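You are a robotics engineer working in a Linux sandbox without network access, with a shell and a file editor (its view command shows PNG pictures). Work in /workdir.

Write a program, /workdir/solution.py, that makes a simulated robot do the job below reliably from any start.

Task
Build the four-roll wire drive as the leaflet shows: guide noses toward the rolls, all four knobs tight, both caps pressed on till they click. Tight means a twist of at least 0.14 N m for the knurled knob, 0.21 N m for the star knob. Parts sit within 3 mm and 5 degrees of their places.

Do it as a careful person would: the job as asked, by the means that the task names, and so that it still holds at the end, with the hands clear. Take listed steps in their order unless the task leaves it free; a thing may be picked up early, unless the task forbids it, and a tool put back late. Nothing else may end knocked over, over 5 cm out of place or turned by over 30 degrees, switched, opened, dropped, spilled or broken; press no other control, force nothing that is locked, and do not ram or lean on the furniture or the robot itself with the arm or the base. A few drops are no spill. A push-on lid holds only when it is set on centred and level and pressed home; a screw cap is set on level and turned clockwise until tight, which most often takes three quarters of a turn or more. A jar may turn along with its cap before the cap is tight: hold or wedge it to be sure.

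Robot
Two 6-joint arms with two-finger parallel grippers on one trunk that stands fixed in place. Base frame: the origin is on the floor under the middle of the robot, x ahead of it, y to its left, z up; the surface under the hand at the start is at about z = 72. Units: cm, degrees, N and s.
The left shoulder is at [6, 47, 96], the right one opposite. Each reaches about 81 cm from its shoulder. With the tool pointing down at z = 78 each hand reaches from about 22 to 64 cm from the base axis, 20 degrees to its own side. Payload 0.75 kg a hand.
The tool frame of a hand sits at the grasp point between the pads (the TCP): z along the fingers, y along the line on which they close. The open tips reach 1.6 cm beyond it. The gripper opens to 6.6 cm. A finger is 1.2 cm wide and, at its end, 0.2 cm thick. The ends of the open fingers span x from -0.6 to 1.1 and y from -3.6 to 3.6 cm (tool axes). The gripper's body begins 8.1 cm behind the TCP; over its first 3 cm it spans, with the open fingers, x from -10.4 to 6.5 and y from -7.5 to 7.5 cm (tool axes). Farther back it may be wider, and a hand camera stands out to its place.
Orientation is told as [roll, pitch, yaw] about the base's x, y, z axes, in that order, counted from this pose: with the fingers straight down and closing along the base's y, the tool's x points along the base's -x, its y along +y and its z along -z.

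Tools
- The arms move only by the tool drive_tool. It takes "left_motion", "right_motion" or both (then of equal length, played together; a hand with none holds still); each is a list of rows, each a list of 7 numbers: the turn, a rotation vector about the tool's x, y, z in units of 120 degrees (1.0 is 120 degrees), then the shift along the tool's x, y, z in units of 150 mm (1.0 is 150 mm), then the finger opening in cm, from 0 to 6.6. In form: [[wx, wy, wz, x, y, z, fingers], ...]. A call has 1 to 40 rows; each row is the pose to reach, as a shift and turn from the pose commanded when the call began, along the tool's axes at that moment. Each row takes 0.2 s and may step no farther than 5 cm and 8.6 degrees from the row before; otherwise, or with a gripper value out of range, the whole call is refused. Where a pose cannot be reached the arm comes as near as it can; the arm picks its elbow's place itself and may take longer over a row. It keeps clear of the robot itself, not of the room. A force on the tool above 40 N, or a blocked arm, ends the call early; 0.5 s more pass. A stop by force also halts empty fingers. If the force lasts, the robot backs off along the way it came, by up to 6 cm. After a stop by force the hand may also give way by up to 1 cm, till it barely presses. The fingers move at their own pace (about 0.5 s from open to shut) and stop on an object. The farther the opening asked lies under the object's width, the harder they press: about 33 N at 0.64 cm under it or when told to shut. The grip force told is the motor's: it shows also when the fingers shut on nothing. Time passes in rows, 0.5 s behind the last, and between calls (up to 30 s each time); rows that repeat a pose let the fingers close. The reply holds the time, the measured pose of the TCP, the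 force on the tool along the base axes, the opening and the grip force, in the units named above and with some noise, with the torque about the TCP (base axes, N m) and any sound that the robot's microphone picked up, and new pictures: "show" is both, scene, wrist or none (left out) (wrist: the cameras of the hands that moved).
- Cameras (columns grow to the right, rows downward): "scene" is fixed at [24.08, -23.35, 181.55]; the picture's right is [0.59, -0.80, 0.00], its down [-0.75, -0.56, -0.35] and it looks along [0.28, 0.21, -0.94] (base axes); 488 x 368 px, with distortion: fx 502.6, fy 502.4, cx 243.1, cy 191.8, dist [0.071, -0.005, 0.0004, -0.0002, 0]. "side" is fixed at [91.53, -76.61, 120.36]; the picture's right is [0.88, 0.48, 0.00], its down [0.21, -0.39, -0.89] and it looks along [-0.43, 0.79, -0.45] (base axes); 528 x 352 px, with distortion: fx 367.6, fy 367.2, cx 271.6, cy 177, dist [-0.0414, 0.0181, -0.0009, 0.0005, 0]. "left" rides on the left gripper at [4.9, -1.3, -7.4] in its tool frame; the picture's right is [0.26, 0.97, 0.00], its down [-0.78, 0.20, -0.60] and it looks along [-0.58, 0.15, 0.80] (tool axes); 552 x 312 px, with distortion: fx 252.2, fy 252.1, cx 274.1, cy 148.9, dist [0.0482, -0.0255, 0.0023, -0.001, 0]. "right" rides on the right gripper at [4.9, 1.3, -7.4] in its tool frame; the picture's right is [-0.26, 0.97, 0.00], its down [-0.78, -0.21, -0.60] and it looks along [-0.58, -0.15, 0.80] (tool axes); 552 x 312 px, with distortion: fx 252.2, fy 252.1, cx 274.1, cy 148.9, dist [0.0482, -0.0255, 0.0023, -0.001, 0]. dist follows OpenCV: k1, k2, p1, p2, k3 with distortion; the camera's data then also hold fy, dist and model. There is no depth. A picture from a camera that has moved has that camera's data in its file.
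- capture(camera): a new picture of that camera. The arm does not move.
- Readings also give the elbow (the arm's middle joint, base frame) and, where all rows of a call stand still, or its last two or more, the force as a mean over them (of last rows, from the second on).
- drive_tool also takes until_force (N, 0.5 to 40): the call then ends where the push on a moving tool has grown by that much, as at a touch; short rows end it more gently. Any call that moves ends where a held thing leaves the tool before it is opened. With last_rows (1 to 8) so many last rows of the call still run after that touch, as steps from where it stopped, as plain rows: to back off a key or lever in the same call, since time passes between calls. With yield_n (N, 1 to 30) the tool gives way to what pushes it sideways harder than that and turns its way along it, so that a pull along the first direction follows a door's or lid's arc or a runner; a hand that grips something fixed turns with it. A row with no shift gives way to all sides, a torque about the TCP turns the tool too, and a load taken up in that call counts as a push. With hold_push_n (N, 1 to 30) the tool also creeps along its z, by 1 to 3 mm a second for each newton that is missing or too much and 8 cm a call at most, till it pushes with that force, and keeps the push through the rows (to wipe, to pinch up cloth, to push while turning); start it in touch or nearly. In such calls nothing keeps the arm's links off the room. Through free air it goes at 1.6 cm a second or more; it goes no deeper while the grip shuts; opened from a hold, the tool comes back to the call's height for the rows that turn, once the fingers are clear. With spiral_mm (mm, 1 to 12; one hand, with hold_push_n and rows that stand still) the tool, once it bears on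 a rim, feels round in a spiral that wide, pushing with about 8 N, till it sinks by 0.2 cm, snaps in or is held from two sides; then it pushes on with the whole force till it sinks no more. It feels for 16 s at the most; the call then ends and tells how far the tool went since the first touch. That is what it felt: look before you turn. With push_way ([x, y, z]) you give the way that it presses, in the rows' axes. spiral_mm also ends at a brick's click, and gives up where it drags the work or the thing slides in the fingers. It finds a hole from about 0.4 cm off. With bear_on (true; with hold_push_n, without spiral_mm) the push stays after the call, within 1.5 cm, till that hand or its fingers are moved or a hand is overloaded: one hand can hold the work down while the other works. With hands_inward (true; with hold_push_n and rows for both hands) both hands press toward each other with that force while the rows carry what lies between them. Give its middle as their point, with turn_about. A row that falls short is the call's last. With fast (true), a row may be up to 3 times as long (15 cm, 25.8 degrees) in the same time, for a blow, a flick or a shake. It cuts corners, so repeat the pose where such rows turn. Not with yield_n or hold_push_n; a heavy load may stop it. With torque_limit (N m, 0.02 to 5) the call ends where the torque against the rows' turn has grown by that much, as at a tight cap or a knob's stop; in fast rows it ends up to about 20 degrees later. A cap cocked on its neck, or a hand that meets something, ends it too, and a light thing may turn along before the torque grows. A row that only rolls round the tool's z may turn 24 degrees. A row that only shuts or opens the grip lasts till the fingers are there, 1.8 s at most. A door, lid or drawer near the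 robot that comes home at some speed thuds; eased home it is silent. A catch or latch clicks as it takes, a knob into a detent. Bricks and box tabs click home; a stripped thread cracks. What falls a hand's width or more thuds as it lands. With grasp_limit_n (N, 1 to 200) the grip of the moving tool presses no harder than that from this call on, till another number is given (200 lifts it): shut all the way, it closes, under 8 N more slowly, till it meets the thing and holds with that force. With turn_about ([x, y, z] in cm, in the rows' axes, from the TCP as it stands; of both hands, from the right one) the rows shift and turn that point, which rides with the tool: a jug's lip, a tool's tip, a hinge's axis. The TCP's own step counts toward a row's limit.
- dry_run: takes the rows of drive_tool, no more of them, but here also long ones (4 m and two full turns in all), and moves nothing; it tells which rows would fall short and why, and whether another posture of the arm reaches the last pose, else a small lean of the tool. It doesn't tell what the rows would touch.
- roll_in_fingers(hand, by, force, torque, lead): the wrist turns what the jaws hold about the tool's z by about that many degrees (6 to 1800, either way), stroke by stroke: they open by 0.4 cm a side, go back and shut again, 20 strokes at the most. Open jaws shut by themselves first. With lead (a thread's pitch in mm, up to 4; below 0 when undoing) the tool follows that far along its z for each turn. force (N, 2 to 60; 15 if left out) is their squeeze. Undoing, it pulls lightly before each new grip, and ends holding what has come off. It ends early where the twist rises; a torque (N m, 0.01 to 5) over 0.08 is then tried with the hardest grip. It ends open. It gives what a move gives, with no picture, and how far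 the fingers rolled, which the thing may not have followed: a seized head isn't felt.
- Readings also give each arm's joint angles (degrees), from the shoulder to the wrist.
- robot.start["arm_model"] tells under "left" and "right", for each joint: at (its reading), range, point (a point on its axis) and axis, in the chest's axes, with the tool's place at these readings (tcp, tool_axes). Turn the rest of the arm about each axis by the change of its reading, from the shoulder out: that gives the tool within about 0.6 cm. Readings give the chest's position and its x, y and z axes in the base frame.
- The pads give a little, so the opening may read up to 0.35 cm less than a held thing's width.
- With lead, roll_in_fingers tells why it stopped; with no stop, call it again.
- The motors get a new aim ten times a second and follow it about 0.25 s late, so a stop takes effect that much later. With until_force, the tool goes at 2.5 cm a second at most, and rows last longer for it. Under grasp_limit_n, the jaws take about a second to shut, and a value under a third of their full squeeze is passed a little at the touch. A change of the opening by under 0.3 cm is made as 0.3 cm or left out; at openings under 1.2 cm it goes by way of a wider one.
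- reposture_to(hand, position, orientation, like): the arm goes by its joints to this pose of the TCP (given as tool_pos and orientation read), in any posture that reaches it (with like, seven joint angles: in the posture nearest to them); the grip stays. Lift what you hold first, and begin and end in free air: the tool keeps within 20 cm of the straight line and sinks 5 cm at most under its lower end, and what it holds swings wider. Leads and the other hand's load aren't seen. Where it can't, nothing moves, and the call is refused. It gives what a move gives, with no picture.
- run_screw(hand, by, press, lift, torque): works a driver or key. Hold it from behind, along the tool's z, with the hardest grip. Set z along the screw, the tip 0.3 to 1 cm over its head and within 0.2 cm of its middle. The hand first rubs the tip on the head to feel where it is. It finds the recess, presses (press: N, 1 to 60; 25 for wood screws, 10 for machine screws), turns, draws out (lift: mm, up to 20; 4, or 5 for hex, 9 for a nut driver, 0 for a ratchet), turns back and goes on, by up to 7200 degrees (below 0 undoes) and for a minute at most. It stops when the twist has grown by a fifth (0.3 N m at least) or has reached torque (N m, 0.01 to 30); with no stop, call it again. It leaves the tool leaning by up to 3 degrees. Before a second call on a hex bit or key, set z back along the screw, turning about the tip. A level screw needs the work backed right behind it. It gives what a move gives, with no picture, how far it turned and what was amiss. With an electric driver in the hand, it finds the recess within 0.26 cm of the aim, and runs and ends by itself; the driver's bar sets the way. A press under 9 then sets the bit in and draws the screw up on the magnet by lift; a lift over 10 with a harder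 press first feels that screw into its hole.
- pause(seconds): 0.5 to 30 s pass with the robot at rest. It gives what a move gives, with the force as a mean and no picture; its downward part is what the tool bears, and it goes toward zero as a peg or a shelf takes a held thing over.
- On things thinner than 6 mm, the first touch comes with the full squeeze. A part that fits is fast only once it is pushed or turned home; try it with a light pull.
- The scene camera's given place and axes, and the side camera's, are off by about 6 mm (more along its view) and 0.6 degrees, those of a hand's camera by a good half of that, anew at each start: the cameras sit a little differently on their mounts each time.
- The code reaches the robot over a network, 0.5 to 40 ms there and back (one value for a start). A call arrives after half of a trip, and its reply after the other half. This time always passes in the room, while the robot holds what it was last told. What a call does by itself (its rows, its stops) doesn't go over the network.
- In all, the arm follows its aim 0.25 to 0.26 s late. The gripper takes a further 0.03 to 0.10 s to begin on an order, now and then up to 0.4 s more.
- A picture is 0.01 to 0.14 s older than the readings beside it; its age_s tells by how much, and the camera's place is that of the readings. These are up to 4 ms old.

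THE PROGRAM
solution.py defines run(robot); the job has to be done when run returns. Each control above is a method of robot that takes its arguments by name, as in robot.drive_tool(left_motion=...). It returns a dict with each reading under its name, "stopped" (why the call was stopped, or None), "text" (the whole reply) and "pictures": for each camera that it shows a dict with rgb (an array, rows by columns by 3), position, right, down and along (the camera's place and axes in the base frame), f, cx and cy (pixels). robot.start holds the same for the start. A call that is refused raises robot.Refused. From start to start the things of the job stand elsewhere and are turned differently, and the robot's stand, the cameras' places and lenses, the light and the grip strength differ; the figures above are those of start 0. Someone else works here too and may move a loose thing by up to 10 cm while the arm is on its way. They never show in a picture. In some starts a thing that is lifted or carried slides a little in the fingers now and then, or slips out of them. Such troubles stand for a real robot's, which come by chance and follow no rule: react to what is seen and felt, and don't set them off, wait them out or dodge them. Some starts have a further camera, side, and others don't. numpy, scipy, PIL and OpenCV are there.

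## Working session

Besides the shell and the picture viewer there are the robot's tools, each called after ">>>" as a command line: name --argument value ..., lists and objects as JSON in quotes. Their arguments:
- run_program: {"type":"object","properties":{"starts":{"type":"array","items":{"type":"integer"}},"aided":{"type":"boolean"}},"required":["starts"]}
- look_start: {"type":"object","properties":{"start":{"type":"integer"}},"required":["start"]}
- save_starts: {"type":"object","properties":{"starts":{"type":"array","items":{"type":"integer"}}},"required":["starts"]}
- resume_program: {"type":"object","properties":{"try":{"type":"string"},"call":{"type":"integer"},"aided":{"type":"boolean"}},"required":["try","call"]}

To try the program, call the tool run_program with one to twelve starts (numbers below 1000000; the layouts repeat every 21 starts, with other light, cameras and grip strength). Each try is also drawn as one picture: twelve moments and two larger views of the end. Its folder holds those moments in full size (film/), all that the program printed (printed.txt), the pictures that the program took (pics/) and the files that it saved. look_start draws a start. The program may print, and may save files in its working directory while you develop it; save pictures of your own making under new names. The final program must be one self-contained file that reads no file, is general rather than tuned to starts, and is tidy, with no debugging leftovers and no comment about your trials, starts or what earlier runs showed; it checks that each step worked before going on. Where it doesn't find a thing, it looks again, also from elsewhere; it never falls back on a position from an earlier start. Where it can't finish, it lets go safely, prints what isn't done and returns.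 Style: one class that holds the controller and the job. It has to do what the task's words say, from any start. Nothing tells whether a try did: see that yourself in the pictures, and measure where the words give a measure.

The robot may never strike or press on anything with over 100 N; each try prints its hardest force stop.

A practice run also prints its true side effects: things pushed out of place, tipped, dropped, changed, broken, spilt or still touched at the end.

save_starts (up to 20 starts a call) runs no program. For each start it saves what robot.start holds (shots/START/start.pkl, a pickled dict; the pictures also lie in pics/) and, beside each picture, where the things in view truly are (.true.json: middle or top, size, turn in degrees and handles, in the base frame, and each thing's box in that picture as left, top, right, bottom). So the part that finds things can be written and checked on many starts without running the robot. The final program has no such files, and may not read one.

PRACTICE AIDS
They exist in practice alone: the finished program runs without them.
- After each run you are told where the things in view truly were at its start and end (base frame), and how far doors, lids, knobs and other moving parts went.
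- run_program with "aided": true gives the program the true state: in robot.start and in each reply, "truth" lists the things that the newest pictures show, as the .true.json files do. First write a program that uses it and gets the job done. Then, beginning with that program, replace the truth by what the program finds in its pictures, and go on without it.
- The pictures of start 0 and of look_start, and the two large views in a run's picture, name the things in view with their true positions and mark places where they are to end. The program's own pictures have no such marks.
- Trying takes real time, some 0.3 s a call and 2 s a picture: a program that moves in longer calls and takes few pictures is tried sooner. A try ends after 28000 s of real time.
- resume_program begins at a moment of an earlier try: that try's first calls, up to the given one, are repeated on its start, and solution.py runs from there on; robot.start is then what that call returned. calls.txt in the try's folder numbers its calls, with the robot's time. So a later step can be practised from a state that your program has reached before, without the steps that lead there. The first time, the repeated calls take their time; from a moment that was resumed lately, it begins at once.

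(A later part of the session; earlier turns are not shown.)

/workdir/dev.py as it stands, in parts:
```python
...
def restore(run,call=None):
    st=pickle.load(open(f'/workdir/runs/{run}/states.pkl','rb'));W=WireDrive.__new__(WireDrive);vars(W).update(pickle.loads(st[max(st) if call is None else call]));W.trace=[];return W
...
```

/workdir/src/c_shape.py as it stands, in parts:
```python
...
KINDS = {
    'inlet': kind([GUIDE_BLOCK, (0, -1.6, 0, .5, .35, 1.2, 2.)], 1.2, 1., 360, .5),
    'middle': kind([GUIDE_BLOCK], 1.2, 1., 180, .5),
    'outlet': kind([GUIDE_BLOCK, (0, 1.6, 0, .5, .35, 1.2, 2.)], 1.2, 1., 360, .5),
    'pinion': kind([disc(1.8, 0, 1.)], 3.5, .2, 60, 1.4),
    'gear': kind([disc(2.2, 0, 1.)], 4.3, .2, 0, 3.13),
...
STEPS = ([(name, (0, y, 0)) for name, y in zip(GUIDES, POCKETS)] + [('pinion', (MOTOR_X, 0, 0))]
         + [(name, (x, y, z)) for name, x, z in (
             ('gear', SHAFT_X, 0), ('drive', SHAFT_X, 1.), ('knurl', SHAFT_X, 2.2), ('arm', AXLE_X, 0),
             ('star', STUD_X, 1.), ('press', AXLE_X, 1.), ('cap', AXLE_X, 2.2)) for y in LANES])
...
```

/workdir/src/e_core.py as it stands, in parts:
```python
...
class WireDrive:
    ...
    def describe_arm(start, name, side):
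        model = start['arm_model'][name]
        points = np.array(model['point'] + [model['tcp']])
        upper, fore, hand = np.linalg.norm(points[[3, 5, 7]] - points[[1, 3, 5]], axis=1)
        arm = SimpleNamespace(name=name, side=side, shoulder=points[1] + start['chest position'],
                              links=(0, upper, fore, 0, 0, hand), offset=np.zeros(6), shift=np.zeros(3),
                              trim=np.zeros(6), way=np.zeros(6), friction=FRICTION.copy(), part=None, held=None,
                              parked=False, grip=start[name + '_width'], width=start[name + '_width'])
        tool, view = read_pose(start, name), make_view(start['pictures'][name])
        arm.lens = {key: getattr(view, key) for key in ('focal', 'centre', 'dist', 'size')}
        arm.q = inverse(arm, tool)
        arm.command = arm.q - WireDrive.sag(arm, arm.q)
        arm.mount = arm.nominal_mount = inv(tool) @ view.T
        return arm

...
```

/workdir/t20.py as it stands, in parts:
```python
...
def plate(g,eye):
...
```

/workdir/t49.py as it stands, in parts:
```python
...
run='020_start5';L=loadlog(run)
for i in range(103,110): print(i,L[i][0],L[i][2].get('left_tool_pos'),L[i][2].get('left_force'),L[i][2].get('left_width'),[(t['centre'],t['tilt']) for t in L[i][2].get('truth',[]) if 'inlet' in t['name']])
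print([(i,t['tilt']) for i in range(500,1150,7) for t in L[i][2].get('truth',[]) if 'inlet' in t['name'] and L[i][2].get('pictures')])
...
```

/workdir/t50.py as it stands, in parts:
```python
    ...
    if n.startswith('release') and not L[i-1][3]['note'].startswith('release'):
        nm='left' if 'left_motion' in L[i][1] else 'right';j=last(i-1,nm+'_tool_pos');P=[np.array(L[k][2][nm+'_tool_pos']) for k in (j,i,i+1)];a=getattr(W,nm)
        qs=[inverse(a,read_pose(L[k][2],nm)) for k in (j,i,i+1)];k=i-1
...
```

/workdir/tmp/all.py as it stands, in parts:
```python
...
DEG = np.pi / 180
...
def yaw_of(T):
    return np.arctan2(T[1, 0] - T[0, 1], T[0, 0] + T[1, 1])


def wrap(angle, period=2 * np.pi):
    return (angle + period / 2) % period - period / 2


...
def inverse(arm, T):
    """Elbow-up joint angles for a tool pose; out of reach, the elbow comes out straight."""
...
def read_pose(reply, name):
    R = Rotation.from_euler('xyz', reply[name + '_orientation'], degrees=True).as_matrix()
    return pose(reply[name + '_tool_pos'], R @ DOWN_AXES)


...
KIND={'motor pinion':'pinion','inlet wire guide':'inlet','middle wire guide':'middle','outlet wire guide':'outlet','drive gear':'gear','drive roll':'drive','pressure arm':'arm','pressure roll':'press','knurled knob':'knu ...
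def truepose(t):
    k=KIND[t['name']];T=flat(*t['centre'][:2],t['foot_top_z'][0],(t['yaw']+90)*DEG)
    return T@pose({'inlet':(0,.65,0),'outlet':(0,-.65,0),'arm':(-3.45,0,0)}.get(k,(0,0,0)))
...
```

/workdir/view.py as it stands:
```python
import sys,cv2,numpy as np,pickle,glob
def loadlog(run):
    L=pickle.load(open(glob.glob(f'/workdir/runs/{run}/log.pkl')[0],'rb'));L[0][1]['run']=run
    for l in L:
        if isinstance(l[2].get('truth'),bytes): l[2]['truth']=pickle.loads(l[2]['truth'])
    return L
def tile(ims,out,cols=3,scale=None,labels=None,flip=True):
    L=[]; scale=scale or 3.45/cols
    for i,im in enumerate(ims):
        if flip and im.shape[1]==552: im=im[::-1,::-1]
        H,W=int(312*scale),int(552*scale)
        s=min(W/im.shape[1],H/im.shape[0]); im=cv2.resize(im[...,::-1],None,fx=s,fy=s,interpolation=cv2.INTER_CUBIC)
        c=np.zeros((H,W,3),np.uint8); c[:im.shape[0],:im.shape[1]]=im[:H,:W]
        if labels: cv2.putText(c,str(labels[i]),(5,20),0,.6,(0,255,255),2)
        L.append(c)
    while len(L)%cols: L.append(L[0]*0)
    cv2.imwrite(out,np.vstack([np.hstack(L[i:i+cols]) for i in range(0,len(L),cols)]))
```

>>> run_program --starts '[0,1,2,3,4,6,7,8,9,10,11,12]' --aided true

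```text
start 0: the program ran to its end; ended at 2601 s after 897 calls; force stops 0; side effects: none; picture: runs/021_start0/film.png
truly, at the start (base frame, cm): motor pinion middle [39.8, 3.7, 72.5], turned -59.0 degrees; inlet wire guide middle [39.7, 26.4, 73.3], turned -64.0 degrees; middle wire guide middle [49.6, 26.6, 73.3], turned -71.0 degrees; outlet wire guide middle [58.3, 22.8, 73.3], turned -75.0 degrees; drive gear middle [54.9, 12.2, 72.5], turned -112.0 degrees; drive roll middle [45.6, 18.9, 72.6], turned -103.0 degrees; pressure arm middle [37.0, -8.6, 73.5], turned -90.0 degrees; pressure roll middle [37.9, -18.0, 72.6], turned -85.0 degrees; drive gear middle [63.5, 14.6, 72.5], turned -85.0 degrees; drive roll middle [69.0, 21.9, 72.6], turned -77.0 degrees; pressure arm middle [50.6, -20.1, 73.5], turned -81.0 degrees; pressure roll middle [56.1, -28.7, 72.6], turned -97.0 degrees; knurled knob middle [52.4, 22.1, 72.7], turned -87.0 degrees; star knob middle [62.7, -22.3, 73.0], turned -113.0 degrees; axle cap middle [51.3, -34.3, 72.7], turned -69.0 degrees; knurled knob middle [48.2, 38.4, 72.7], turned -73.0 degrees
truly, at the end (base frame, cm): motor pinion middle [50.2, -4.5, 78.0], turned -89.0 degrees; inlet wire guide middle [54.0, 2.9, 78.8], turned -90.0 degrees; middle wire guide middle [54.0, -4.5, 78.8], turned 90.0 degrees; outlet wire guide middle [54.0, -11.9, 78.8], turned -90.0 degrees; drive gear middle [52.0, -8.1, 78.0], turned -95.0 degrees; drive roll middle [52.0, -0.9, 79.1], turned -36.0 degrees; pressure arm middle [59.5, -8.1, 79.0], turned -90.0 degrees; pressure roll middle [56.0, -0.9, 79.1], turned -1.0 degrees; drive gear middle [52.0, -0.9, 78.0], turned -127.0 degrees; drive roll middle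 [51.9, -8.1, 79.1], turned -39.0 degrees; pressure arm middle [59.5, -0.9, 79.0], turned -89.0 degrees; pressure roll middle [56.0, -8.1, 79.1], turned -107.0 degrees; knurled knob middle [52.0, -0.9, 80.5], turned 2.0 degrees; star knob middle [62.8, -8.1, 79.5], turned -107.0 degrees; axle cap middle [56.0, -8.1, 80.5], turned -40.0 degrees; knurled knob middle [52.0, -8.1, 80.5], turned -7.0 degrees
The wire drive is built.
== mark 897 end t 2600.9

start 1: the program ran to its end; ended at 593 s after 207 calls; force stops 0; side effects: none; picture: runs/021_start1/film.png
truly, at the start (base frame, cm): motor pinion middle [41.4, 8.5, 72.5], turned -122.0 degrees; inlet wire guide middle [47.3, 25.6, 73.3], turned -117.0 degrees; middle wire guide middle [60.6, 30.2, 73.3], turned -117.0 degrees; outlet wire guide middle [66.7, 23.1, 73.3], turned -84.0 degrees; drive gear middle [49.9, 10.0, 72.5], turned -122.0 degrees; drive roll middle [43.2, 18.1, 72.6], turned -63.0 degrees; pressure arm middle [47.0, -19.7, 73.5], turned -68.0 degrees; pressure roll middle [35.5, -19.2, 72.6], turned -80.0 degrees; drive gear middle [62.7, 13.2, 72.5], turned -70.0 degrees; drive roll middle [54.3, 19.3, 72.6], turned -70.0 degrees; pressure arm middle [64.7, -21.9, 73.5], turned -74.0 degrees; pressure roll middle [44.2, -29.6, 72.6], turned -91.0 degrees; knurled knob middle [62.6, 21.3, 72.7], turned -111.0 degrees; star knob middle [55.2, -23.8, 73.0], turned -91.0 degrees; axle cap middle [58.3, -38.9, 72.7], turned -80.0 degrees; knurled knob middle [46.9, 32.0, 72.7], turned -106.0 degrees
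truly, at the end (base frame, cm): motor pinion middle [41.4, 8.5, 72.5], turned -122.0 degrees; inlet wire guide middle [54.0, 4.2, 78.8], turned 91.0 degrees; middle wire guide middle [54.0, -4.5, 78.8], turned 90.0 degrees; outlet wire guide middle [33.9, 1.4, 73.2], turned 71.0 degrees; drive gear middle [49.9, 10.0, 72.5], turned -122.0 degrees; drive roll middle [43.2, 18.1, 72.6], turned -63.0 degrees; pressure arm middle [47.0, -19.7, 73.5], turned -68.0 degrees; pressure roll middle [35.5, -19.2, 72.6], turned -80.0 degrees; drive gear middle [62.7, 13.2, 72.5], turned -70.0 degrees; drive roll middle [54.3, 19.3, 72.6], turned -70.0 degrees; pressure arm middle [64.7, -21.9, 73.5], turned -74.0 degrees; pressure roll middle [44.2, -29.6, 72.6], turned -91.0 degrees; knurled knob middle [62.6, 21.3, 72.7], turned -111.0 degrees; star knob middle [55.2, -23.8, 73.0], turned -91.0 degrees; axle cap middle [58.3, -38.9, 72.7], turned -80.0 degrees; knurled knob middle [46.9, 32.0, 72.7], turned -106.0 degrees
inlet guide: the hand was stopped on its way
inlet guide: the hand was stopped on its way
inlet guide: the hand was stopped on its way
outlet guide: it did not go onto its place
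outlet guide: it is not seen between the fingers
outlet guide: it is not seen between the fingers
outlet guide: it did not go onto its place
outlet guide: it is not seen between the fingers
outlet guide: it is not where it was seen
outlet guide: it is not seen between the fingers
outlet guide: it is not where it was seen
outlet guide: it is not seen between the fingers
outlet guide: it did not go onto its place
Not done: outlet guide, motor pinion, drive gear, drive gear, drive roll, drive roll, knurled knob, knurled knob, pressure arm, pressure arm, star knob, star knob, pressure roll, pressure roll, axle cap, axle cap
== mark 207 end t 593.0

start 2: the program ran to its end; ended at 2791 s after 910 calls; force stops 0; side effects: none; picture: runs/021_start2/film.png
truly, at the start (base frame, cm): motor pinion middle [35.9, 5.4, 72.5], turned -99.0 degrees; inlet wire guide middle [55.7, 19.1, 73.3], turned -59.0 degrees; middle wire guide middle [48.8, 26.0, 73.3], turned -110.0 degrees; outlet wire guide middle [51.5, 20.0, 73.3], turned -82.0 degrees; drive gear middle [55.2, 12.5, 72.5], turned -99.0 degrees; drive roll middle [35.7, 12.0, 72.6], turned -112.0 degrees; pressure arm middle [46.0, -19.8, 73.5], turned -60.0 degrees; pressure roll middle [39.9, -27.8, 72.6], turned -93.0 degrees; drive gear middle [64.2, 14.7, 72.5], turned -73.0 degrees; drive roll middle [43.8, 9.5, 72.6], turned -61.0 degrees; pressure arm middle [62.2, -22.2, 73.5], turned -81.0 degrees; pressure roll middle [46.4, -29.8, 72.6], turned -67.0 degrees; knurled knob middle [61.7, 24.4, 72.7], turned -58.0 degrees; star knob middle [60.9, -27.7, 73.0], turned -89.0 degrees; axle cap middle [40.7, -36.4, 72.7], turned -105.0 degrees; knurled knob middle [68.5, 24.7,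 72.7], turned -74.0 degrees
truly, at the end (base frame, cm): motor pinion middle [50.2, -4.5, 78.0], turned -153.0 degrees; inlet wire guide middle [54.0, 2.9, 78.8], turned -90.0 degrees; middle wire guide middle [54.0, -4.5, 78.8], turned -90.0 degrees; outlet wire guide middle [54.0, -11.8, 78.8], turned -90.0 degrees; drive gear middle [52.0, -0.9, 78.0], turned -124.0 degrees; drive roll middle [52.0, -0.9, 79.1], turned -98.0 degrees; pressure arm middle [59.5, -8.1, 79.0], turned -91.0 degrees; pressure roll middle [56.0, -8.0, 79.1], turned -28.0 degrees; drive gear middle [52.0, -8.1, 78.0], turned -149.0 degrees; drive roll middle [52.0, -8.1, 79.1], turned 16.0 degrees; pressure arm middle [59.5, -0.9, 79.0], turned -90.0 degrees; pressure roll middle [56.0, -0.8, 79.1], turned 30.0 degrees; knurled knob middle [52.0, -0.9, 80.5], turned -81.0 degrees; star knob middle [62.8, -0.9, 79.5], turned -159.0 degrees; axle cap middle [56.0, -8.0, 80.5], turned 170.0 degrees; knurled knob middle [52.0, -8.1, 80.5], turned -86.0 degrees
motor pinion: it slipped out of the fingers
motor pinion: it is not seen between the fingers
motor pinion: it is not where it was seen
The wire drive is built.
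== mark 910 end t 2791.0

start 3: the program ran to its end; ended at 2690 s after 909 calls; force stops 0; side effects: none; picture: runs/021_start3/film.png
truly, at the start (base frame, cm): motor pinion middle [33.6, 13.1, 72.5], turned -66.0 degrees; inlet wire guide middle [49.9, 37.9, 73.3], turned -117.0 degrees; middle wire guide middle [42.7, 24.8, 73.3], turned -73.0 degrees; outlet wire guide middle [72.9, 36.4, 73.3], turned -86.0 degrees; drive gear middle [51.5, 19.4, 72.5], turned -76.0 degrees; drive roll middle [37.4, 23.6, 72.6], turned -124.0 degrees; pressure arm middle [49.4, -10.5, 73.5], turned -99.0 degrees; pressure roll middle [38.6, -8.6, 72.6], turned -89.0 degrees; drive gear middle [59.7, 20.1, 72.5], turned -68.0 degrees; drive roll middle [51.6, 29.0, 72.6], turned -82.0 degrees; pressure arm middle [60.6, -11.2, 73.5], turned -81.0 degrees; pressure roll middle [55.2, -19.1, 72.6], turned -105.0 degrees; knurled knob middle [65.1, 33.2, 72.7], turned -121.0 degrees; star knob middle [64.2, -18.9, 73.0], turned -79.0 degrees; axle cap middle [62.8, -24.4, 72.7], turned -103.0 degrees; knurled knob middle [46.4, 45.1, 72.7], turned -95.0 degrees
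truly, at the end (base frame, cm): motor pinion middle [50.2, 5.5, 78.0], turned -30.0 degrees; inlet wire guide middle [54.0, 12.8, 78.8], turned -90.0 degrees; middle wire guide middle [54.0, 5.5, 78.8], turned -90.0 degrees; outlet wire guide middle [54.0, -1.8, 78.8], turned -90.0 degrees; drive gear middle [51.9, 9.1, 78.0], turned -87.0 degrees; drive roll middle [52.0, 1.9, 79.1], turned -54.0 degrees; pressure arm middle [59.5, 9.1, 79.0], turned -89.0 degrees; pressure roll middle [56.1, 9.1, 79.1], turned -30.0 degrees; drive gear middle [52.0, 1.9, 78.0], turned -108.0 degrees; drive roll middle [51.9, 9.1, 79.1], turned -71.0 degrees; pressure arm middle [59.5, 1.9, 79.0], turned -90.0 degrees; pressure roll middle [56.0, 1.9, 79.1], turned -45.0 degrees; knurled knob middle [52.0, 1.9, 80.5], turned -157.0 degrees; star knob middle [62.8, 9.1, 79.5], turned 65.0 degrees; axle cap middle [56.0, 9.1, 80.5], turned -59.0 degrees; knurled knob middle [52.0, 9.1, 80.5], turned 133.0 degrees
The wire drive is built.
== mark 909 end t 2690.0

start 4: the program ran to its end; ended at 3777 s after 1363 calls; force stops 0; side effects: none; picture: runs/021_start4/film.png
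truly, at the start (base frame, cm): motor pinion middle [38.4, 8.1, 72.5], turned -73.0 degrees; inlet wire guide middle [59.8, 20.9, 73.3], turned -107.0 degrees; middle wire guide middle [48.9, 26.1, 73.3], turned -74.0 degrees; outlet wire guide middle [48.8, 19.8, 73.3], turned -119.0 degrees; drive gear middle [50.4, 13.7, 72.5], turned -109.0 degrees; drive roll middle [42.6, 15.5, 72.6], turned -58.0 degrees; pressure arm middle [43.6, -17.2, 73.5], turned -93.0 degrees; pressure roll middle [44.4, -28.5, 72.6], turned -97.0 degrees; drive gear middle [63.8, 14.0, 72.5], turned -90.0 degrees; drive roll middle [42.8, 21.9, 72.6], turned -90.0 degrees; pressure arm middle [55.0, -22.6, 73.5], turned -84.0 degrees; pressure roll middle [52.1, -30.1, 72.6], turned -101.0 degrees; knurled knob middle [66.3, 20.6, 72.7], turned -80.0 degrees; star knob middle [65.5, -24.9, 73.0], turned -88.0 degrees; axle cap middle [48.0, -38.8, 72.7], turned -99.0 degrees; knurled knob middle [62.1, 28.1, 72.7], turned -98.0 degrees
truly, at the end (base frame, cm): motor pinion middle [50.2, -4.5, 78.0], turned -152.0 degrees; inlet wire guide middle [54.0, 2.9, 78.8], turned -90.0 degrees; middle wire guide middle [54.0, -4.5, 78.8], turned -90.0 degrees; outlet wire guide middle [54.0, -11.8, 78.8], turned -90.0 degrees; drive gear middle [51.9, -8.1, 78.0], turned -84.0 degrees; drive roll middle [52.0, -0.9, 79.1], turned 176.0 degrees; pressure arm middle [59.5, -8.1, 79.0], turned -90.0 degrees; pressure roll middle [56.0, -8.1, 79.1], turned -31.0 degrees; drive gear middle [51.9, -0.9, 78.0], turned -164.0 degrees; drive roll middle [52.0, -8.1, 79.1], turned 171.0 degrees; pressure arm middle [59.5, -0.9, 79.0], turned -90.0 degrees; pressure roll middle [56.0, -0.9, 79.1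], turned -2.0 degrees; knurled knob middle [52.0, -8.1, 80.5], turned -140.0 degrees; star knob middle [62.8, -8.1, 79.5], turned -79.0 degrees; axle cap middle [56.0, -1.0, 80.5], turned 28.0 degrees; knurled knob middle [52.0, -0.9, 80.5], turned -117.0 degrees
pressure arm: it did not go onto its place
axle cap: it slipped out of the fingers
axle cap: it did not go onto its place
axle cap: it did not go onto its place
axle cap: it slipped out of the fingers
axle cap: it did not go onto its place
axle cap: it did not go onto its place
axle cap: it did not go onto its place
axle cap: it did not go onto its place
axle cap: it did not go onto its place
axle cap: it did not go onto its place
Not done: axle cap
== mark 1363 end t 3776.6

start 6: the program ran to its end; ended at 1734 s after 599 calls; force stops 0; side effects: none; picture: runs/021_start6/film.png
truly, at the start (base frame, cm): motor pinion middle [40.6, 14.3, 72.5], turned -81.0 degrees; inlet wire guide middle [61.1, 31.4, 73.3], turned -97.0 degrees; middle wire guide middle [48.7, 30.3, 73.3], turned -87.0 degrees; outlet wire guide middle [68.1, 31.0, 73.3], turned -78.0 degrees; drive gear middle [55.5, 15.8, 72.5], turned -89.0 degrees; drive roll middle [48.1, 16.1, 72.6], turned -108.0 degrees; pressure arm middle [37.2, -9.7, 73.5], turned -59.0 degrees; pressure roll middle [39.2, -18.9, 72.6], turned -102.0 degrees; drive gear middle [52.8, 9.1, 72.5], turned -105.0 degrees; drive roll middle [56.6, 22.4, 72.6], turned -73.0 degrees; pressure arm middle [53.4, -24.3, 73.5], turned -106.0 degrees; pressure roll middle [43.6, -26.6, 72.6], turned -119.0 degrees; knurled knob middle [62.1, 24.7, 72.7], turned -99.0 degrees; star knob middle [65.5, -29.6, 73.0], turned -72.0 degrees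; axle cap middle [40.1, -34.5, 72.7], turned -119.0 degrees; knurled knob middle [56.9, 37.0, 72.7], turned -58.0 degrees
truly, at the end (base frame, cm): motor pinion middle [50.2, -4.5, 78.0], turned 29.0 degrees; inlet wire guide middle [54.0, 2.9, 78.8], turned -90.0 degrees; middle wire guide middle [54.0, -4.5, 78.8], turned -91.0 degrees; outlet wire guide middle [54.0, -11.9, 78.8], turned -89.0 degrees; drive gear middle [52.0, -0.9, 78.0], turned -84.0 degrees; drive roll middle [52.0, -0.9, 79.1], turned -40.0 degrees; pressure arm middle [59.5, -0.9, 79.0], turned -90.0 degrees; pressure roll middle [39.2, -18.9, 72.6], turned -102.0 degrees; drive gear middle [52.0, -8.1, 78.0], turned -89.0 degrees; drive roll middle [51.9, -8.1, 79.1], turned -98.0 degrees; pressure arm middle [59.5, -8.1, 79.0], turned -90.0 degrees; pressure roll middle [43.6, -26.6, 72.6], turned -119.0 degrees; knurled knob middle [52.0, -0.9, 80.5], turned -123.0 degrees; star knob middle [62.8, -0.9, 80.2], turned -101.0 degrees; axle cap middle [40.1, -34.5, 72.7], turned -119.0 degrees; knurled knob middle [52.0, -8.1, 80.5], turned -4.0 degrees
inlet guide: it did not go onto its place
motor pinion: it is not seen between the fingers
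pressure arm: it did not go onto its place
star knob: it did not go onto its place
Traceback (most recent call last):
  File "solution.py", line 1756, in run
    try: experiment(R,W)
         ~~~~~~~~~~^^^^^
  File "solution.py", line 1760, in experiment
    def experiment(R,W): W.build()
                         ~~~~~~~^^
  File "solution.py", line 1705, in build
    while steps and self.mount(*steps[0]):
                    ~~~~~~~~~~^^^^^^^^^^^
  File "solution.py", line 1679, in mount
    self.tighten(part)
    ~~~~~~~~~~~~^^^^^^
  File "solution.py", line 1593, in tighten
    arm, axis, shape = plan.arm, part.T[:3, 3], KINDS[part.kind]
                       ^^^^^^^^
AttributeError: 'types.SimpleNamespace' object has no attribute 'arm'

== mark 599 end t 1734.0

start 7: the program ran to its end; ended at 2951 s after 1058 calls; force stops 1, the hardest at 40 N; side effects: none; picture: runs/021_start7/film.png
truly, at the start (base frame, cm): motor pinion middle [48.0, 14.2, 72.5], turned -55.0 degrees; inlet wire guide middle [41.6, 24.5, 73.3], turned -65.0 degrees; middle wire guide middle [62.6, 31.1, 73.3], turned -67.0 degrees; outlet wire guide middle [68.8, 31.4, 73.3], turned -116.0 degrees; drive gear middle [55.2, 9.7, 72.5], turned -91.0 degrees; drive roll middle [41.1, 17.4, 72.6], turned -102.0 degrees; pressure arm middle [39.0, -7.8, 73.5], turned -88.0 degrees; pressure roll middle [37.2, -26.2, 72.6], turned -102.0 degrees; drive gear middle [62.6, 14.4, 72.5], turned -89.0 degrees; drive roll middle [55.8, 22.5, 72.6], turned -91.0 degrees; pressure arm middle [56.2, -19.5, 73.5], turned -98.0 degrees; pressure roll middle [50.6, -29.7, 72.6], turned -69.0 degrees; knurled knob middle [64.2, 22.1, 72.7], turned -81.0 degrees; star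 knob middle [63.0, -24.7, 73.0], turned -81.0 degrees; axle cap middle [57.6, -28.5, 72.7], turned -83.0 degrees; knurled knob middle [54.1, 34.6, 72.7], turned -81.0 degrees
truly, at the end (base frame, cm): motor pinion middle [50.2, -4.5, 78.0], turned 26.0 degrees; inlet wire guide middle [54.0, 2.9, 78.8], turned -90.0 degrees; middle wire guide middle [54.0, -4.5, 78.8], turned -90.0 degrees; outlet wire guide middle [54.0, -11.9, 78.8], turned -90.0 degrees; drive gear middle [52.0, -8.1, 78.0], turned -46.0 degrees; drive roll middle [52.0, -8.1, 79.1], turned 132.0 degrees; pressure arm middle [59.5, -0.9, 79.0], turned -88.0 degrees; pressure roll middle [56.0, -8.1, 79.1], turned 121.0 degrees; drive gear middle [51.9, -0.9, 78.0], turned -178.0 degrees; drive roll middle [51.9, -0.9, 79.1], turned 135.0 degrees; pressure arm middle [59.5, -8.1, 79.0], turned -90.0 degrees; pressure roll middle [56.0, -1.0, 79.1], turned -175.0 degrees; knurled knob middle [52.0, -0.9, 80.5], turned -102.0 degrees; star knob middle [62.8, -8.1, 79.5], turned -111.0 degrees; axle cap middle [56.0, -1.0, 80.5], turned -149.0 degrees; knurled knob middle [52.0, -8.1, 80.5], turned 144.0 degrees
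drive gear: felt to be seated, but not seen clearly
pressure arm: it did not go onto its place
pressure arm: it did not go onto its place
The wire drive is built.
== mark 1058 end t 2950.8

start 8: the program ran to its end; ended at 2974 s after 1011 calls; force stops 0; side effects: none; picture: runs/021_start8/film.png
truly, at the start (base frame, cm): motor pinion middle [36.7, 10.7, 72.5], turned -79.0 degrees; inlet wire guide middle [60.7, 31.3, 73.3], turned -85.0 degrees; middle wire guide middle [65.4, 16.5, 73.3], turned -63.0 degrees; outlet wire guide middle [65.6, 30.4, 73.3], turned -86.0 degrees; drive gear middle [42.7, 4.9, 72.5], turned -87.0 degrees; drive roll middle [37.0, 17.8, 72.6], turned -112.0 degrees; pressure arm middle [36.9, -7.7, 73.5], turned -106.0 degrees; pressure roll middle [47.1, -26.7, 72.6], turned -106.0 degrees; drive gear middle [56.7, 10.2, 72.5], turned -106.0 degrees; drive roll middle [45.5, 17.6, 72.6], turned -63.0 degrees; pressure arm middle [60.5, -23.3, 73.5], turned -93.0 degrees; pressure roll middle [54.8, -29.9, 72.6], turned -92.0 degrees; knurled knob middle [55.3, 16.5, 72.7], turned -53.0 degrees; star knob middle [62.9, -28.9, 73.0], turned -84.0 degrees; axle cap middle [61.6, -34.6, 72.7], turned -104.0 degrees; knurled knob middle [71.4, 28.8, 72.7], turned -52.0 degrees
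truly, at the end (base frame, cm): motor pinion middle [50.2, -4.5, 78.0], turned -150.0 degrees; inlet wire guide middle [54.0, 4.2, 78.8], turned 90.0 degrees; middle wire guide middle [53.8, -4.4, 78.9], turned 90.0 degrees; outlet wire guide middle [54.0, -11.9, 78.8], turned -90.0 degrees; drive gear middle [52.0, -0.9, 78.0], turned -35.0 degrees; drive roll middle [51.9, -0.9, 79.1], turned 123.0 degrees; pressure arm middle [59.5, -8.1, 79.0], turned -91.0 degrees; pressure roll middle [56.0, -0.9, 79.1], turned 141.0 degrees; drive gear middle [51.9, -8.1, 78.0], turned -69.0 degrees; drive roll middle [51.9, -8.1, 79.1], turned 45.0 degrees; pressure arm middle [59.5, -0.9, 79.0], turned -90.0 degrees; pressure roll middle [56.0, -8.0, 79.1], turned 140.0 degrees; knurled knob middle [52.0, -0.9, 80.5], turned -59.0 degrees; star knob middle [62.8, -0.9, 79.5], turned -145.0 degrees; axle cap middle [56.0, -8.1, 80.5], turned -75.0 degrees; knurled knob middle [52.0, -8.1, 80.5], turned -93.0 degrees
drive gear: felt to be seated, but not seen clearly
pressure arm: it did not go onto its place
pressure arm: it did not go onto its place
The wire drive is built.
== mark 1011 end t 2974.3

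start 9: the program ran to its end; ended at 2428 s after 833 calls; force stops 0; side effects: none; picture: runs/021_start9/film.png
truly, at the start (base frame, cm): motor pinion middle [42.8, 8.3, 72.5], turned -58.0 degrees; inlet wire guide middle [48.5, 27.8, 73.3], turned -100.0 degrees; middle wire guide middle [58.8, 30.3, 73.3], turned -102.0 degrees; outlet wire guide middle [49.5, 33.1, 73.3], turned -55.0 degrees; drive gear middle [53.1, 12.0, 72.5], turned -89.0 degrees; drive roll middle [45.1, 18.7, 72.6], turned -69.0 degrees; pressure arm middle [45.2, -22.6, 73.5], turned -83.0 degrees; pressure roll middle [43.2, -14.7, 72.6], turned -103.0 degrees; drive gear middle [61.9, 13.6, 72.5], turned -123.0 degrees; drive roll middle [51.9, 20.7, 72.6], turned -104.0 degrees; pressure arm middle [59.0, -19.6, 73.5], turned -97.0 degrees; pressure roll middle [51.1, -29.4, 72.6], turned -79.0 degrees; knurled knob middle [57.4, 22.6, 72.7], turned -71.0 degrees; star knob middle [66.4, -29.0, 73.0], turned -68.0 degrees; axle cap middle [44.8, -38.0, 72.7], turned -62.0 degrees; knurled knob middle [62.8, 27.1, 72.7], turned -73.0 degrees
truly, at the end (base frame, cm): motor pinion middle [50.2, -4.5, 78.0], turned -91.0 degrees; inlet wire guide middle [54.0, 2.9, 78.8], turned -91.0 degrees; middle wire guide middle [54.5, -4.5, 78.6], turned 90.0 degrees; outlet wire guide middle [54.0, -11.8, 78.8], turned -90.0 degrees; drive gear middle [52.0, -8.1, 78.0], turned -74.0 degrees; drive roll middle [52.0, -8.1, 79.1], turned -160.0 degrees; pressure arm middle [58.3, 1.1, 78.6], turned 109.0 degrees; pressure roll middle [43.2, -14.7, 72.6], turned -103.0 degrees; drive gear middle [51.9, -0.9, 78.0], turned -167.0 degrees; drive roll middle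 [52.0, -0.9, 79.1], turned 147.0 degrees; pressure arm middle [27.8, -8.1, 73.5], turned 124.0 degrees; pressure roll middle [51.1, -29.4, 72.6], turned -79.0 degrees; knurled knob middle [52.0, -8.1, 80.5], turned -157.0 degrees; star knob middle [66.4, -29.0, 73.0], turned -68.0 degrees; axle cap middle [44.8, -38.0, 72.7], turned -62.0 degrees; knurled knob middle [52.0, -0.9, 80.5], turned -98.0 degrees
pressure arm: it did not go onto its place
pressure arm: it slipped out of the fingers
pressure arm: it did not go onto its place
pressure arm: it did not go onto its place
pressure arm: it did not go onto its place
pressure arm: it did not go onto its place
pressure arm: it did not go onto its place
pressure arm: it did not go onto its place
pressure arm: it did not go onto its place
pressure arm: it did not go onto its place
Not done: pressure arm, pressure arm, star knob, star knob, pressure roll, pressure roll, axle cap, axle cap
== mark 833 end t 2427.7

start 10: the program ran to its end; ended at 3133 s after 1028 calls; force stops 0; side effects: none; picture: runs/021_start10/film.png
truly, at the start (base frame, cm): motor pinion middle [40.6, 8.1, 72.5], turned -126.0 degrees; inlet wire guide middle [52.9, 29.5, 73.3], turned -105.0 degrees; middle wire guide middle [59.0, 30.7, 73.3], turned -101.0 degrees; outlet wire guide middle [66.1, 29.8, 73.3], turned -105.0 degrees; drive gear middle [49.7, 12.4, 72.5], turned -93.0 degrees; drive roll middle [44.7, 19.5, 72.6], turned -75.0 degrees; pressure arm middle [49.8, -23.6, 73.5], turned -70.0 degrees; pressure roll middle [40.7, -29.0, 72.6], turned -121.0 degrees; drive gear middle [58.1, 13.0, 72.5], turned -92.0 degrees; drive roll middle [55.9, 22.1, 72.6], turned -70.0 degrees; pressure arm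 middle [61.5, -18.5, 73.5], turned -90.0 degrees; pressure roll middle [42.3, -14.8, 72.6], turned -99.0 degrees; knurled knob middle [66.7, 21.3, 72.7], turned -108.0 degrees; star knob middle [61.4, -27.3, 73.0], turned -68.0 degrees; axle cap middle [46.1, -31.6, 72.7], turned -84.0 degrees; knurled knob middle [46.9, 29.7, 72.7], turned -118.0 degrees
truly, at the end (base frame, cm): motor pinion middle [50.2, -4.5, 78.0], turned -147.0 degrees; inlet wire guide middle [54.0, 2.9, 78.8], turned -90.0 degrees; middle wire guide middle [54.0, -4.5, 78.8], turned -90.0 degrees; outlet wire guide middle [54.0, -11.8, 78.8], turned -90.0 degrees; drive gear middle [52.0, -0.9, 78.0], turned -64.0 degrees; drive roll middle [51.9, -0.9, 79.1], turned -19.0 degrees; pressure arm middle [59.5, -8.0, 79.0], turned -91.0 degrees; pressure roll middle [56.1, -1.2, 78.1], turned 131.0 degrees; drive gear middle [51.9, -8.1, 78.0], turned -95.0 degrees; drive roll middle [52.0, -8.1, 79.1], turned -3.0 degrees; pressure arm middle [60.0, 1.7, 79.0], turned -102.0 degrees; pressure roll middle [56.3, -1.0, 79.3], turned -34.0 degrees; knurled knob middle [52.0, -8.1, 80.5], turned -111.0 degrees; star knob middle [62.8, -0.9, 79.5], turned -111.0 degrees; axle cap middle [46.1, -31.6, 72.7], turned -84.0 degrees; knurled knob middle [52.0, -0.9, 80.5], turned -29.0 degrees
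drive gear: it did not go onto its place
drive gear: felt to be seated, but not seen clearly
pressure roll: the grip has the wrong width
pressure roll: it is not where it was seen
pressure roll: it is nowhere to be seen
pressure roll: it is nowhere to be seen
Not done: pressure roll, axle cap, axle cap
== mark 1028 end t 3132.8

start 11: the program ran to its end; ended at 3342 s after 1227 calls; force stops 0; side effects: none; picture: runs/021_start11/film.png
truly, at the start (base frame, cm): motor pinion middle [42.0, 12.3, 72.5], turned -91.0 degrees; inlet wire guide middle [39.6, 23.7, 73.3], turned -98.0 degrees; middle wire guide middle [48.3, 28.5, 73.3], turned -118.0 degrees; outlet wire guide middle [59.9, 27.5, 73.3], turned -88.0 degrees; drive gear middle [51.6, 10.1, 72.5], turned -90.0 degrees; drive roll middle [35.9, 15.8, 72.6], turned -94.0 degrees; pressure arm middle [39.8, -12.4, 73.5], turned -103.0 degrees; pressure roll middle [41.0, -27.0, 72.6], turned -90.0 degrees; drive gear middle [61.6, 14.3, 72.5], turned -90.0 degrees; drive roll middle [53.3, 21.3, 72.6], turned -100.0 degrees; pressure arm middle [61.4, -19.0, 73.5], turned -86.0 degrees; pressure roll middle [53.7, -25.9, 72.6], turned -89.0 degrees; knurled knob middle [62.6, 21.5, 72.7], turned -67.0 degrees; star knob middle [67.1, -24.5, 73.0], turned -71.0 degrees; axle cap middle [61.7, -33.3, 72.7], turned -70.0 degrees; knurled knob middle [61.9, 34.5, 72.7], turned -54.0 degrees
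truly, at the end (base frame, cm): motor pinion middle [50.2, -4.5, 78.0], turned 27.0 degrees; inlet wire guide middle [54.0, 4.1, 78.8], turned 90.0 degrees; middle wire guide middle [54.0, -4.5, 78.8], turned -90.0 degrees; outlet wire guide middle [54.0, -11.9, 78.8], turned -90.0 degrees; drive gear middle [51.9, -8.1, 78.0], turned -84.0 degrees; drive roll middle [51.9, -0.9, 79.1], turned -16.0 degrees; pressure arm middle [59.5, -8.1, 79.0], turned -91.0 degrees; pressure roll middle [56.0, -0.9, 79.1], turned 148.0 degrees; drive gear middle [51.9, -0.9, 78.0], turned -106.0 degrees; drive roll middle [52.0, -8.1, 79.1], turned -28.0 degrees; pressure arm middle [59.5, -0.9, 79.0], turned -90.0 degrees; pressure roll middle [56.0, -8.1, 79.1], turned 151.0 degrees; knurled knob middle [52.0, -0.9, 80.5], turned -104.0 degrees; star knob middle [62.8, -8.1, 79.5], turned -83.0 degrees; axle cap middle [56.0, -8.1, 80.5], turned -45.0 degrees; knurled knob middle [52.0, -8.1, 80.5], turned -14.0 degrees
pressure arm: it did not go onto its place
pressure roll: it slipped out of the fingers
The wire drive is built.
== mark 1227 end t 3341.7

start 12: the program ran to its end; ended at 2772 s after 914 calls; force stops 0; side effects: none; picture: runs/021_start12/film.png
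truly, at the start (base frame, cm): motor pinion middle [43.7, 4.9, 72.5], turned -63.0 degrees; inlet wire guide middle [62.0, 21.8, 73.3], turned -76.0 degrees; middle wire guide middle [52.3, 32.0, 73.3], turned -99.0 degrees; outlet wire guide middle [68.3, 22.5, 73.3], turned -59.0 degrees; drive gear middle [51.1, 11.3, 72.5], turned -95.0 degrees; drive roll middle [37.3, 15.1, 72.6], turned -113.0 degrees; pressure arm middle [62.5, -17.1, 73.5], turned -89.0 degrees; pressure roll middle [48.7, -29.0, 72.6], turned -66.0 degrees; drive gear middle [64.0, 14.8, 72.5], turned -64.0 degrees; drive roll middle [48.3, 19.0, 72.6], turned -96.0 degrees; pressure arm middle [58.8, -23.1, 73.5], turned -98.0 degrees; pressure roll middle [56.0, -29.5, 72.6], turned -86.0 degrees; knurled knob middle [54.9, 16.9, 72.7], turned -101.0 degrees; star knob middle [64.6, -28.4, 73.0], turned -89.0 degrees; axle cap middle [50.1, -22.5, 72.7], turned -108.0 degrees; knurled knob middle [63.6, 36.5, 72.7], turned -74.0 degrees
truly, at the end (base frame, cm): motor pinion middle [50.3, -4.5, 78.0], turned -90.0 degrees; inlet wire guide middle [54.0, 2.9, 78.8], turned -90.0 degrees; middle wire guide middle [54.0, -4.5, 78.8], turned -90.0 degrees; outlet wire guide middle [54.0, -13.2, 78.8], turned 90.0 degrees; drive gear middle [52.0, -8.1, 78.0], turned -90.0 degrees; drive roll middle [52.0, -8.1, 79.1], turned 37.0 degrees; pressure arm middle [59.5, -0.9, 79.0], turned -90.0 degrees; pressure roll middle [56.1, -0.9, 79.1], turned -174.0 degrees; drive gear middle [52.0, -0.9, 78.0], turned -136.0 degrees; drive roll middle [51.9, -0.9, 79.1], turned 129.0 degrees; pressure arm middle [59.5, -8.1, 79.0], turned -90.0 degrees; pressure roll middle [56.0, -8.1, 79.1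], turned -103.0 degrees; knurled knob middle [52.0, -8.1, 80.5], turned -52.0 degrees; star knob middle [62.8, -0.9, 79.5], turned -141.0 degrees; axle cap middle [56.0, -0.9, 80.5], turned 162.0 degrees; knurled knob middle [52.0, -0.9, 80.5], turned -108.0 degrees
pressure arm: it did not go onto its place
pressure arm: it did not go onto its place
The wire drive is built.
== mark 914 end t 2772.0
```

```bash
cd /workdir; cat > chk.py <<'E'
import sys,glob,os
from dev import *
# chk.py run-prefix : end state against the goal, from the logged truth
for d in sorted(glob.glob(f'runs/{sys.argv[1]}_*'),key=lambda s:int(s.split('start')[1])):
    run=os.path.basename(d);L=loadlog(run);tr=[e[2]['truth'] for e in L if e[2].get('truth')][-1];y0=5.5 if restore(run).plate[1,3]>0 else -4.5;bad=[]
    for t in tr:
        k=KIND[t['name']];T=truepose(t);e=min((np.array(s)+(54,y0,77.46)-T[:3,3] for n,s in STEPS if n==k),key=np.linalg.norm);a=wrap(yaw_of(T),KINDS[k].period)/DEG if KINDS[k].period>2 else 0
        if (np.abs(e).max()>.2 or abs(a)>3 or t['tilt']>2) and T[2,3]>75: bad.append(f"{k} {e} yaw {a:.0f} tilt {t['tilt']}")
        elif T[2,3]<75: bad.append(k[:3]+('' if t['tilt']<3 else ' tilt %d'%t['tilt']))
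    print(run,len(tr),'; '.join(bad))
E
python chk.py 021; for s in 1 8 11 12; do echo == $s; grep -E 'first|second|plan |hold|wide|confirm|SETBACK|STOPPED|DONE' runs/021_start$s/say.txt | awk '/DONE outlet/{exit} {print}' | cut -c1-130 | (if [ $s = 12 ]; then tail -12; else head -11; fi); done
```

```text
021_start0 16 
021_start1 16 pin; inlet [-0.01 -0.05 -0.04] yaw -179 tilt 0; out tilt 46; gea; dri; arm; pre; gea; dri; arm; pre; knu; sta; cap; knu
021_start2 16 
021_start3 16 
021_start4 16 
021_start6 16 pre; pre; star [ 0.02  0.00 -0.74] yaw 0 tilt 0; cap
021_start7 16 
021_start8 16 inlet [ 0.00 -0.05 -0.04] yaw -180 tilt 0; middle [ 0.20 -0.10 -0.04] yaw 0 tilt 14
021_start9 16 middle [-0.50  0.00 -0.04] yaw 0 tilt 64; arm [-5.50 -3.12 -0.04] yaw -161 tilt 90; pre; arm; pre; sta; cap
021_start10 16 press [-0.04  0.30  0.96] yaw 0 tilt 0; arm [-0.57 -3.32 -0.04] yaw -12 tilt 0; press [-0.24  0.10 -0.24] yaw 0 tilt 0; cap
021_start11 16 inlet [ 0.00  0.05 -0.04] yaw -180 tilt 0
021_start12 16 outlet [ 0.00  0.05 -0.04] yaw -180 tilt 0
== 1
[23 95s] first 0.74 52 0.23 [  -0.00    0.18    0.20   -0.13    0.07 -178.10]
[23 95s] plan inlet left  0.94 0.93
[24 95s] STOPPED None ['left hand out of reach, approached as far as the arm can: row 30 (row 30: joint 6 at its end (1 is at the 
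[25 102s] STOPPED None ['left hand out of reach, approached as far as the arm can: row 3 (row 3: joint 6 at its end (1 is at the s
[25 103s] SETBACK inlet the hand was stopped on its way
[27 104s] STOPPED None ['left hand out of reach, approached as far as the arm can: row 4 (row 4: joint 6 at its end (1 is at the s
[28 105s] STOPPED None ['left hand out of reach, approached as far as the arm can: row 4 (row 4: joint 6 at its end (1 is at the s
[29 107s] STOPPED None ['left hand out of reach, approached as far as the arm can: row 3 (row 3: joint 6 at its end (1 is at the s
[29 108s] SETBACK inlet the hand was stopped on its way
[32 109s] STOPPED None ['left hand out of reach, approached as far as the arm can: row 3 (row 3: joint 6 at its end (1 is at the s
[33 110s] STOPPED None ['left hand out of reach, approached as far as the arm can: row 2 (row 2: joint 6 at its end (1 is at the s
== 8
[23 94s] first 0.8 52 0.21 [   0.09   -0.02   -0.24    0.02    0.09 -179.85]
[23 94s] plan inlet left  0.96 -9.00
[24 98s] first 0.84 48 0.33 [ -0.06   0.16  -0.26   0.22  -0.09 179.61]
[24 98s] plan inlet left relay 0.97 1.09
[25 100s] second 0.86 101 [-0.01  0.06  0.13 -0.00 -0.33  0.11]
[38 125s] first 0.91 52 0.3 [  0.01   0.09  -0.05  -0.10   0.36 177.85]
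[38 125s] plan inlet left  0.97 0.97
[41 143s] STOPPED None ['left hand out of reach, approached as far as the arm can: row 1 (row 1: joint 6 at its end (1 is at the s
[42 151s] second 0.64 100 [ 0.00 -0.00 -0.00 -0.17  0.46 -0.03]
[50 171s] hold 0.74 88 [ 0.02  0.10  0.04  2.23 -0.56 -0.47] [1.33 0.01 2.48]
[61 184s] confirm 0.73 89 [0.03 0.04 0.01 0.00 0.08 0.27] [('inlet w', [54.0, 4.2, 78.8], 90.0, 0)]
== 11
[26 107s] first 0.81 52 0.25 [  0.00  -0.15  -0.30  -0.27   0.09 176.85]
[26 107s] plan inlet left  0.95 -9.00
[27 110s] first 0.74 48 0.4 [  -0.04    0.06   -0.06    0.29   -0.21 -178.06]
[27 110s] plan inlet left relay 0.97 1.09
[28 112s] second 0.78 94 [-0.01  0.02  0.03  0.46 -0.16  0.33]
[40 134s] first 0.78 52 0.25 [   0.04   -0.01   -0.18    0.07   -0.07 -179.07]
[40 134s] plan inlet left  0.97 0.96
[42 143s] STOPPED None ['left hand out of reach, approached as far as the arm can: row 39 (row 39: joint 6 at its end (1 is at the
[43 159s] second 0.68 100 [ 0.03 -0.08  0.11 -0.28 -0.54 -0.21]
[51 182s] hold 0.66 95 [ 0.00  0.11  0.06  2.59  0.22 -0.28] [1.40 0.01 2.24]
[62 196s] confirm 0.64 85 [ 0.04 -0.03  0.01  0.43 -0.05 -0.36] [('inlet w', [54.0, 4.1, 78.8], 90.0, 0)]
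== 12
[94 295s] confirm 0.84 85 [-0.04  0.02  0.00 -0.34  0.24  0.00] [('middle ', [54.0, -4.5, 78.8], -90.0, 0)]
[94 295s] DONE middle 295.1
[96 313s] first 0.88 62 0.16 [  0.26  -0.10  -0.30  -0.17  -0.17 175.29]
[96 313s] plan outlet left relay 0.76 0.72
[97 316s] second 0.7 123 [ 0.05 -0.05  0.11 -0.35  0.37  0.40]
[113 358s] first 0.89 44 0.44 [-0.07 -0.12  0.04 -0.15  0.13 -2.13]
[113 358s] plan outlet right  1.03 1.03
[114 360s] second 0.82 94 [ 0.02  0.07 -0.06  0.10 -0.10  0.01]
[120 379s] hold 0.72 96 [ 0.00  0.15 -0.01  0.66 -0.20  0.04] [0.78 0.02 2.35]
[127 388s] STOPPED stopped in row 2 (right hand): it sank and bears again, or is held from two sides; the commanded pose is now th
[127 405s]   spiral [ 0.00 -0.02  0.04  1.23 -2.07 -0.15] ['the right tool went since the first touch: [-0.2, -0.15, -0.47]', 'sto
[132 409s] confirm 0.74 101 [ 0.05 -0.05  0.01  0.20 -0.00  0.30] [('outlet ', [54.0, -13.2, 78.8], 90.0, 0)]
```

```bash
cd /workdir; cat > t61.py <<'E'
from dev import *
for run,calls in (('021_start1',(23,24,25,27)),('021_start8',(40,41,42)),('021_start11',(41,42,43))):
  L=loadlog(run);W=restore(run)
  for i in calls:
    o=L[i][2];a=W.left;print(run,i,o['left_joint angles'],inverse(a,read_pose(o,'left'))/DEG,o['left_tool_pos'],len(L[i][1].get('left_motion',[])),o['text'][:260].replace('\n','|'))
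print(L[0][2]['arm_model']['left']['range'])
E
python t61.py; grep -c 'out of reach' runs/021_*/say.txt; python vw.py 021_start8 23 24 25 38 42 -z
```

```text
021_start1 23 [26.4, 37.2, 0.0, 86.5, -9.9, 59.5, -92.7] [-26.39 -41.59  75.34   9.86  59.56  92.77] [49.24, 28.85, 79.88] 26 
021_start1 24 [35.3, 53.4, 0.0, 63.8, -25.8, 88.5, -175.0] [-35.25 -25.39  52.45  25.74  88.63 175.01] [49.05, 27.2, 79.21] 40 left hand out of reach, approached as far as the arm can: row 30 (row 30: joint 6 at its end (1 is at the shoulder); short by 0.4 cm and 7.0 degrees)
021_start1 25 [35.6, 52.4, 0.0, 63.8, -26.1, 89.7, -175.2] [-35.57 -26.30  52.47  26.13  89.82 175.14] [48.93, 27.12, 80.17] 40 left hand out of reach, approached as far as the arm can: row 3 (row 3: joint 6 at its end (1 is at the shoulder); short by 1.8 cm and 1.0 degrees)
021_start1 27 [35.6, 49.7, 0.0, 64.3, -26.2, 91.1, -175.3] [-35.64 -29.09  53.00  26.17  91.21 175.21] [48.92, 27.07, 82.47] 8 left hand out of reach, approached as far as the arm can: row 4 (row 4: joint 6 at its end (1 is at the shoulder); short by 0.9 cm and 1.0 degrees)
021_start8 40 [49.0, 59.7, 0.0, 50.3, 21.8, 87.9, -173.3] [-48.93 -19.11  39.24 -21.79  87.87 173.25] [34.17, 3.39, 78.01] 40 
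021_start8 41 [49.0, 59.7, 0.0, 50.4, 21.8, 87.9, -174.9] [-48.93 -19.09  39.27 -21.75  87.96 174.82] [34.15, 3.44, 77.99] 24 left hand out of reach, approached as far as the arm can: row 1 (row 1: joint 6 at its end (1 is at the shoulder); short by 0.1 cm and 5.0 degrees)
021_start8 42 [44.1, 54.7, 0.0, 63.4, 33.2, 74.9, -122.1] [-44.13 -24.11  52.19 -33.20  74.97 122.07] [35.51, 3.66, 77.67] 34 
021_start11 41 [60.4, 53.7, 0.0, 61.5, -25.6, 82.6, -93.4] [-60.38 -25.07  50.32  25.49  82.61  93.39] [37.9, 8.17, 78.89] 40 
021_start11 42 [60.7, 54.1, 0.0, 61.2, -26.2, 83.0, 174.9] [ -60.71  -24.56   49.86   26.20   83.17 -174.96] [37.85, 8.14, 78.79] 40 left hand out of reach, approached as far as the arm can: row 39 (row 39: joint 6 at its end (1 is at the shoulder); short by 0.2 cm and 4.0 degrees)
021_start11 43 [67.3, 49.2, 0.0, 78.9, -43.8, 64.8, 119.2] [ -67.35  -29.61   67.62   43.80   64.74 -119.22] [36.38, 6.69, 77.11] 38 
[[-175.0, 175.0], [-104.0, 70.0], [0.0, 0.0], [2.0, 178.0], [-175.0, 175.0], [-105.0, 126.0], [-175.0, 175.0]]
runs/021_start0/say.txt:0
runs/021_start1/say.txt:8
runs/021_start10/say.txt:0
runs/021_start11/say.txt:1
runs/021_start12/say.txt:0
runs/021_start2/say.txt:0
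runs/021_start3/say.txt:0
runs/021_start4/say.txt:0
runs/021_start6/say.txt:0
runs/021_start7/say.txt:0
runs/021_start8/say.txt:1
runs/021_start9/say.txt:0
```

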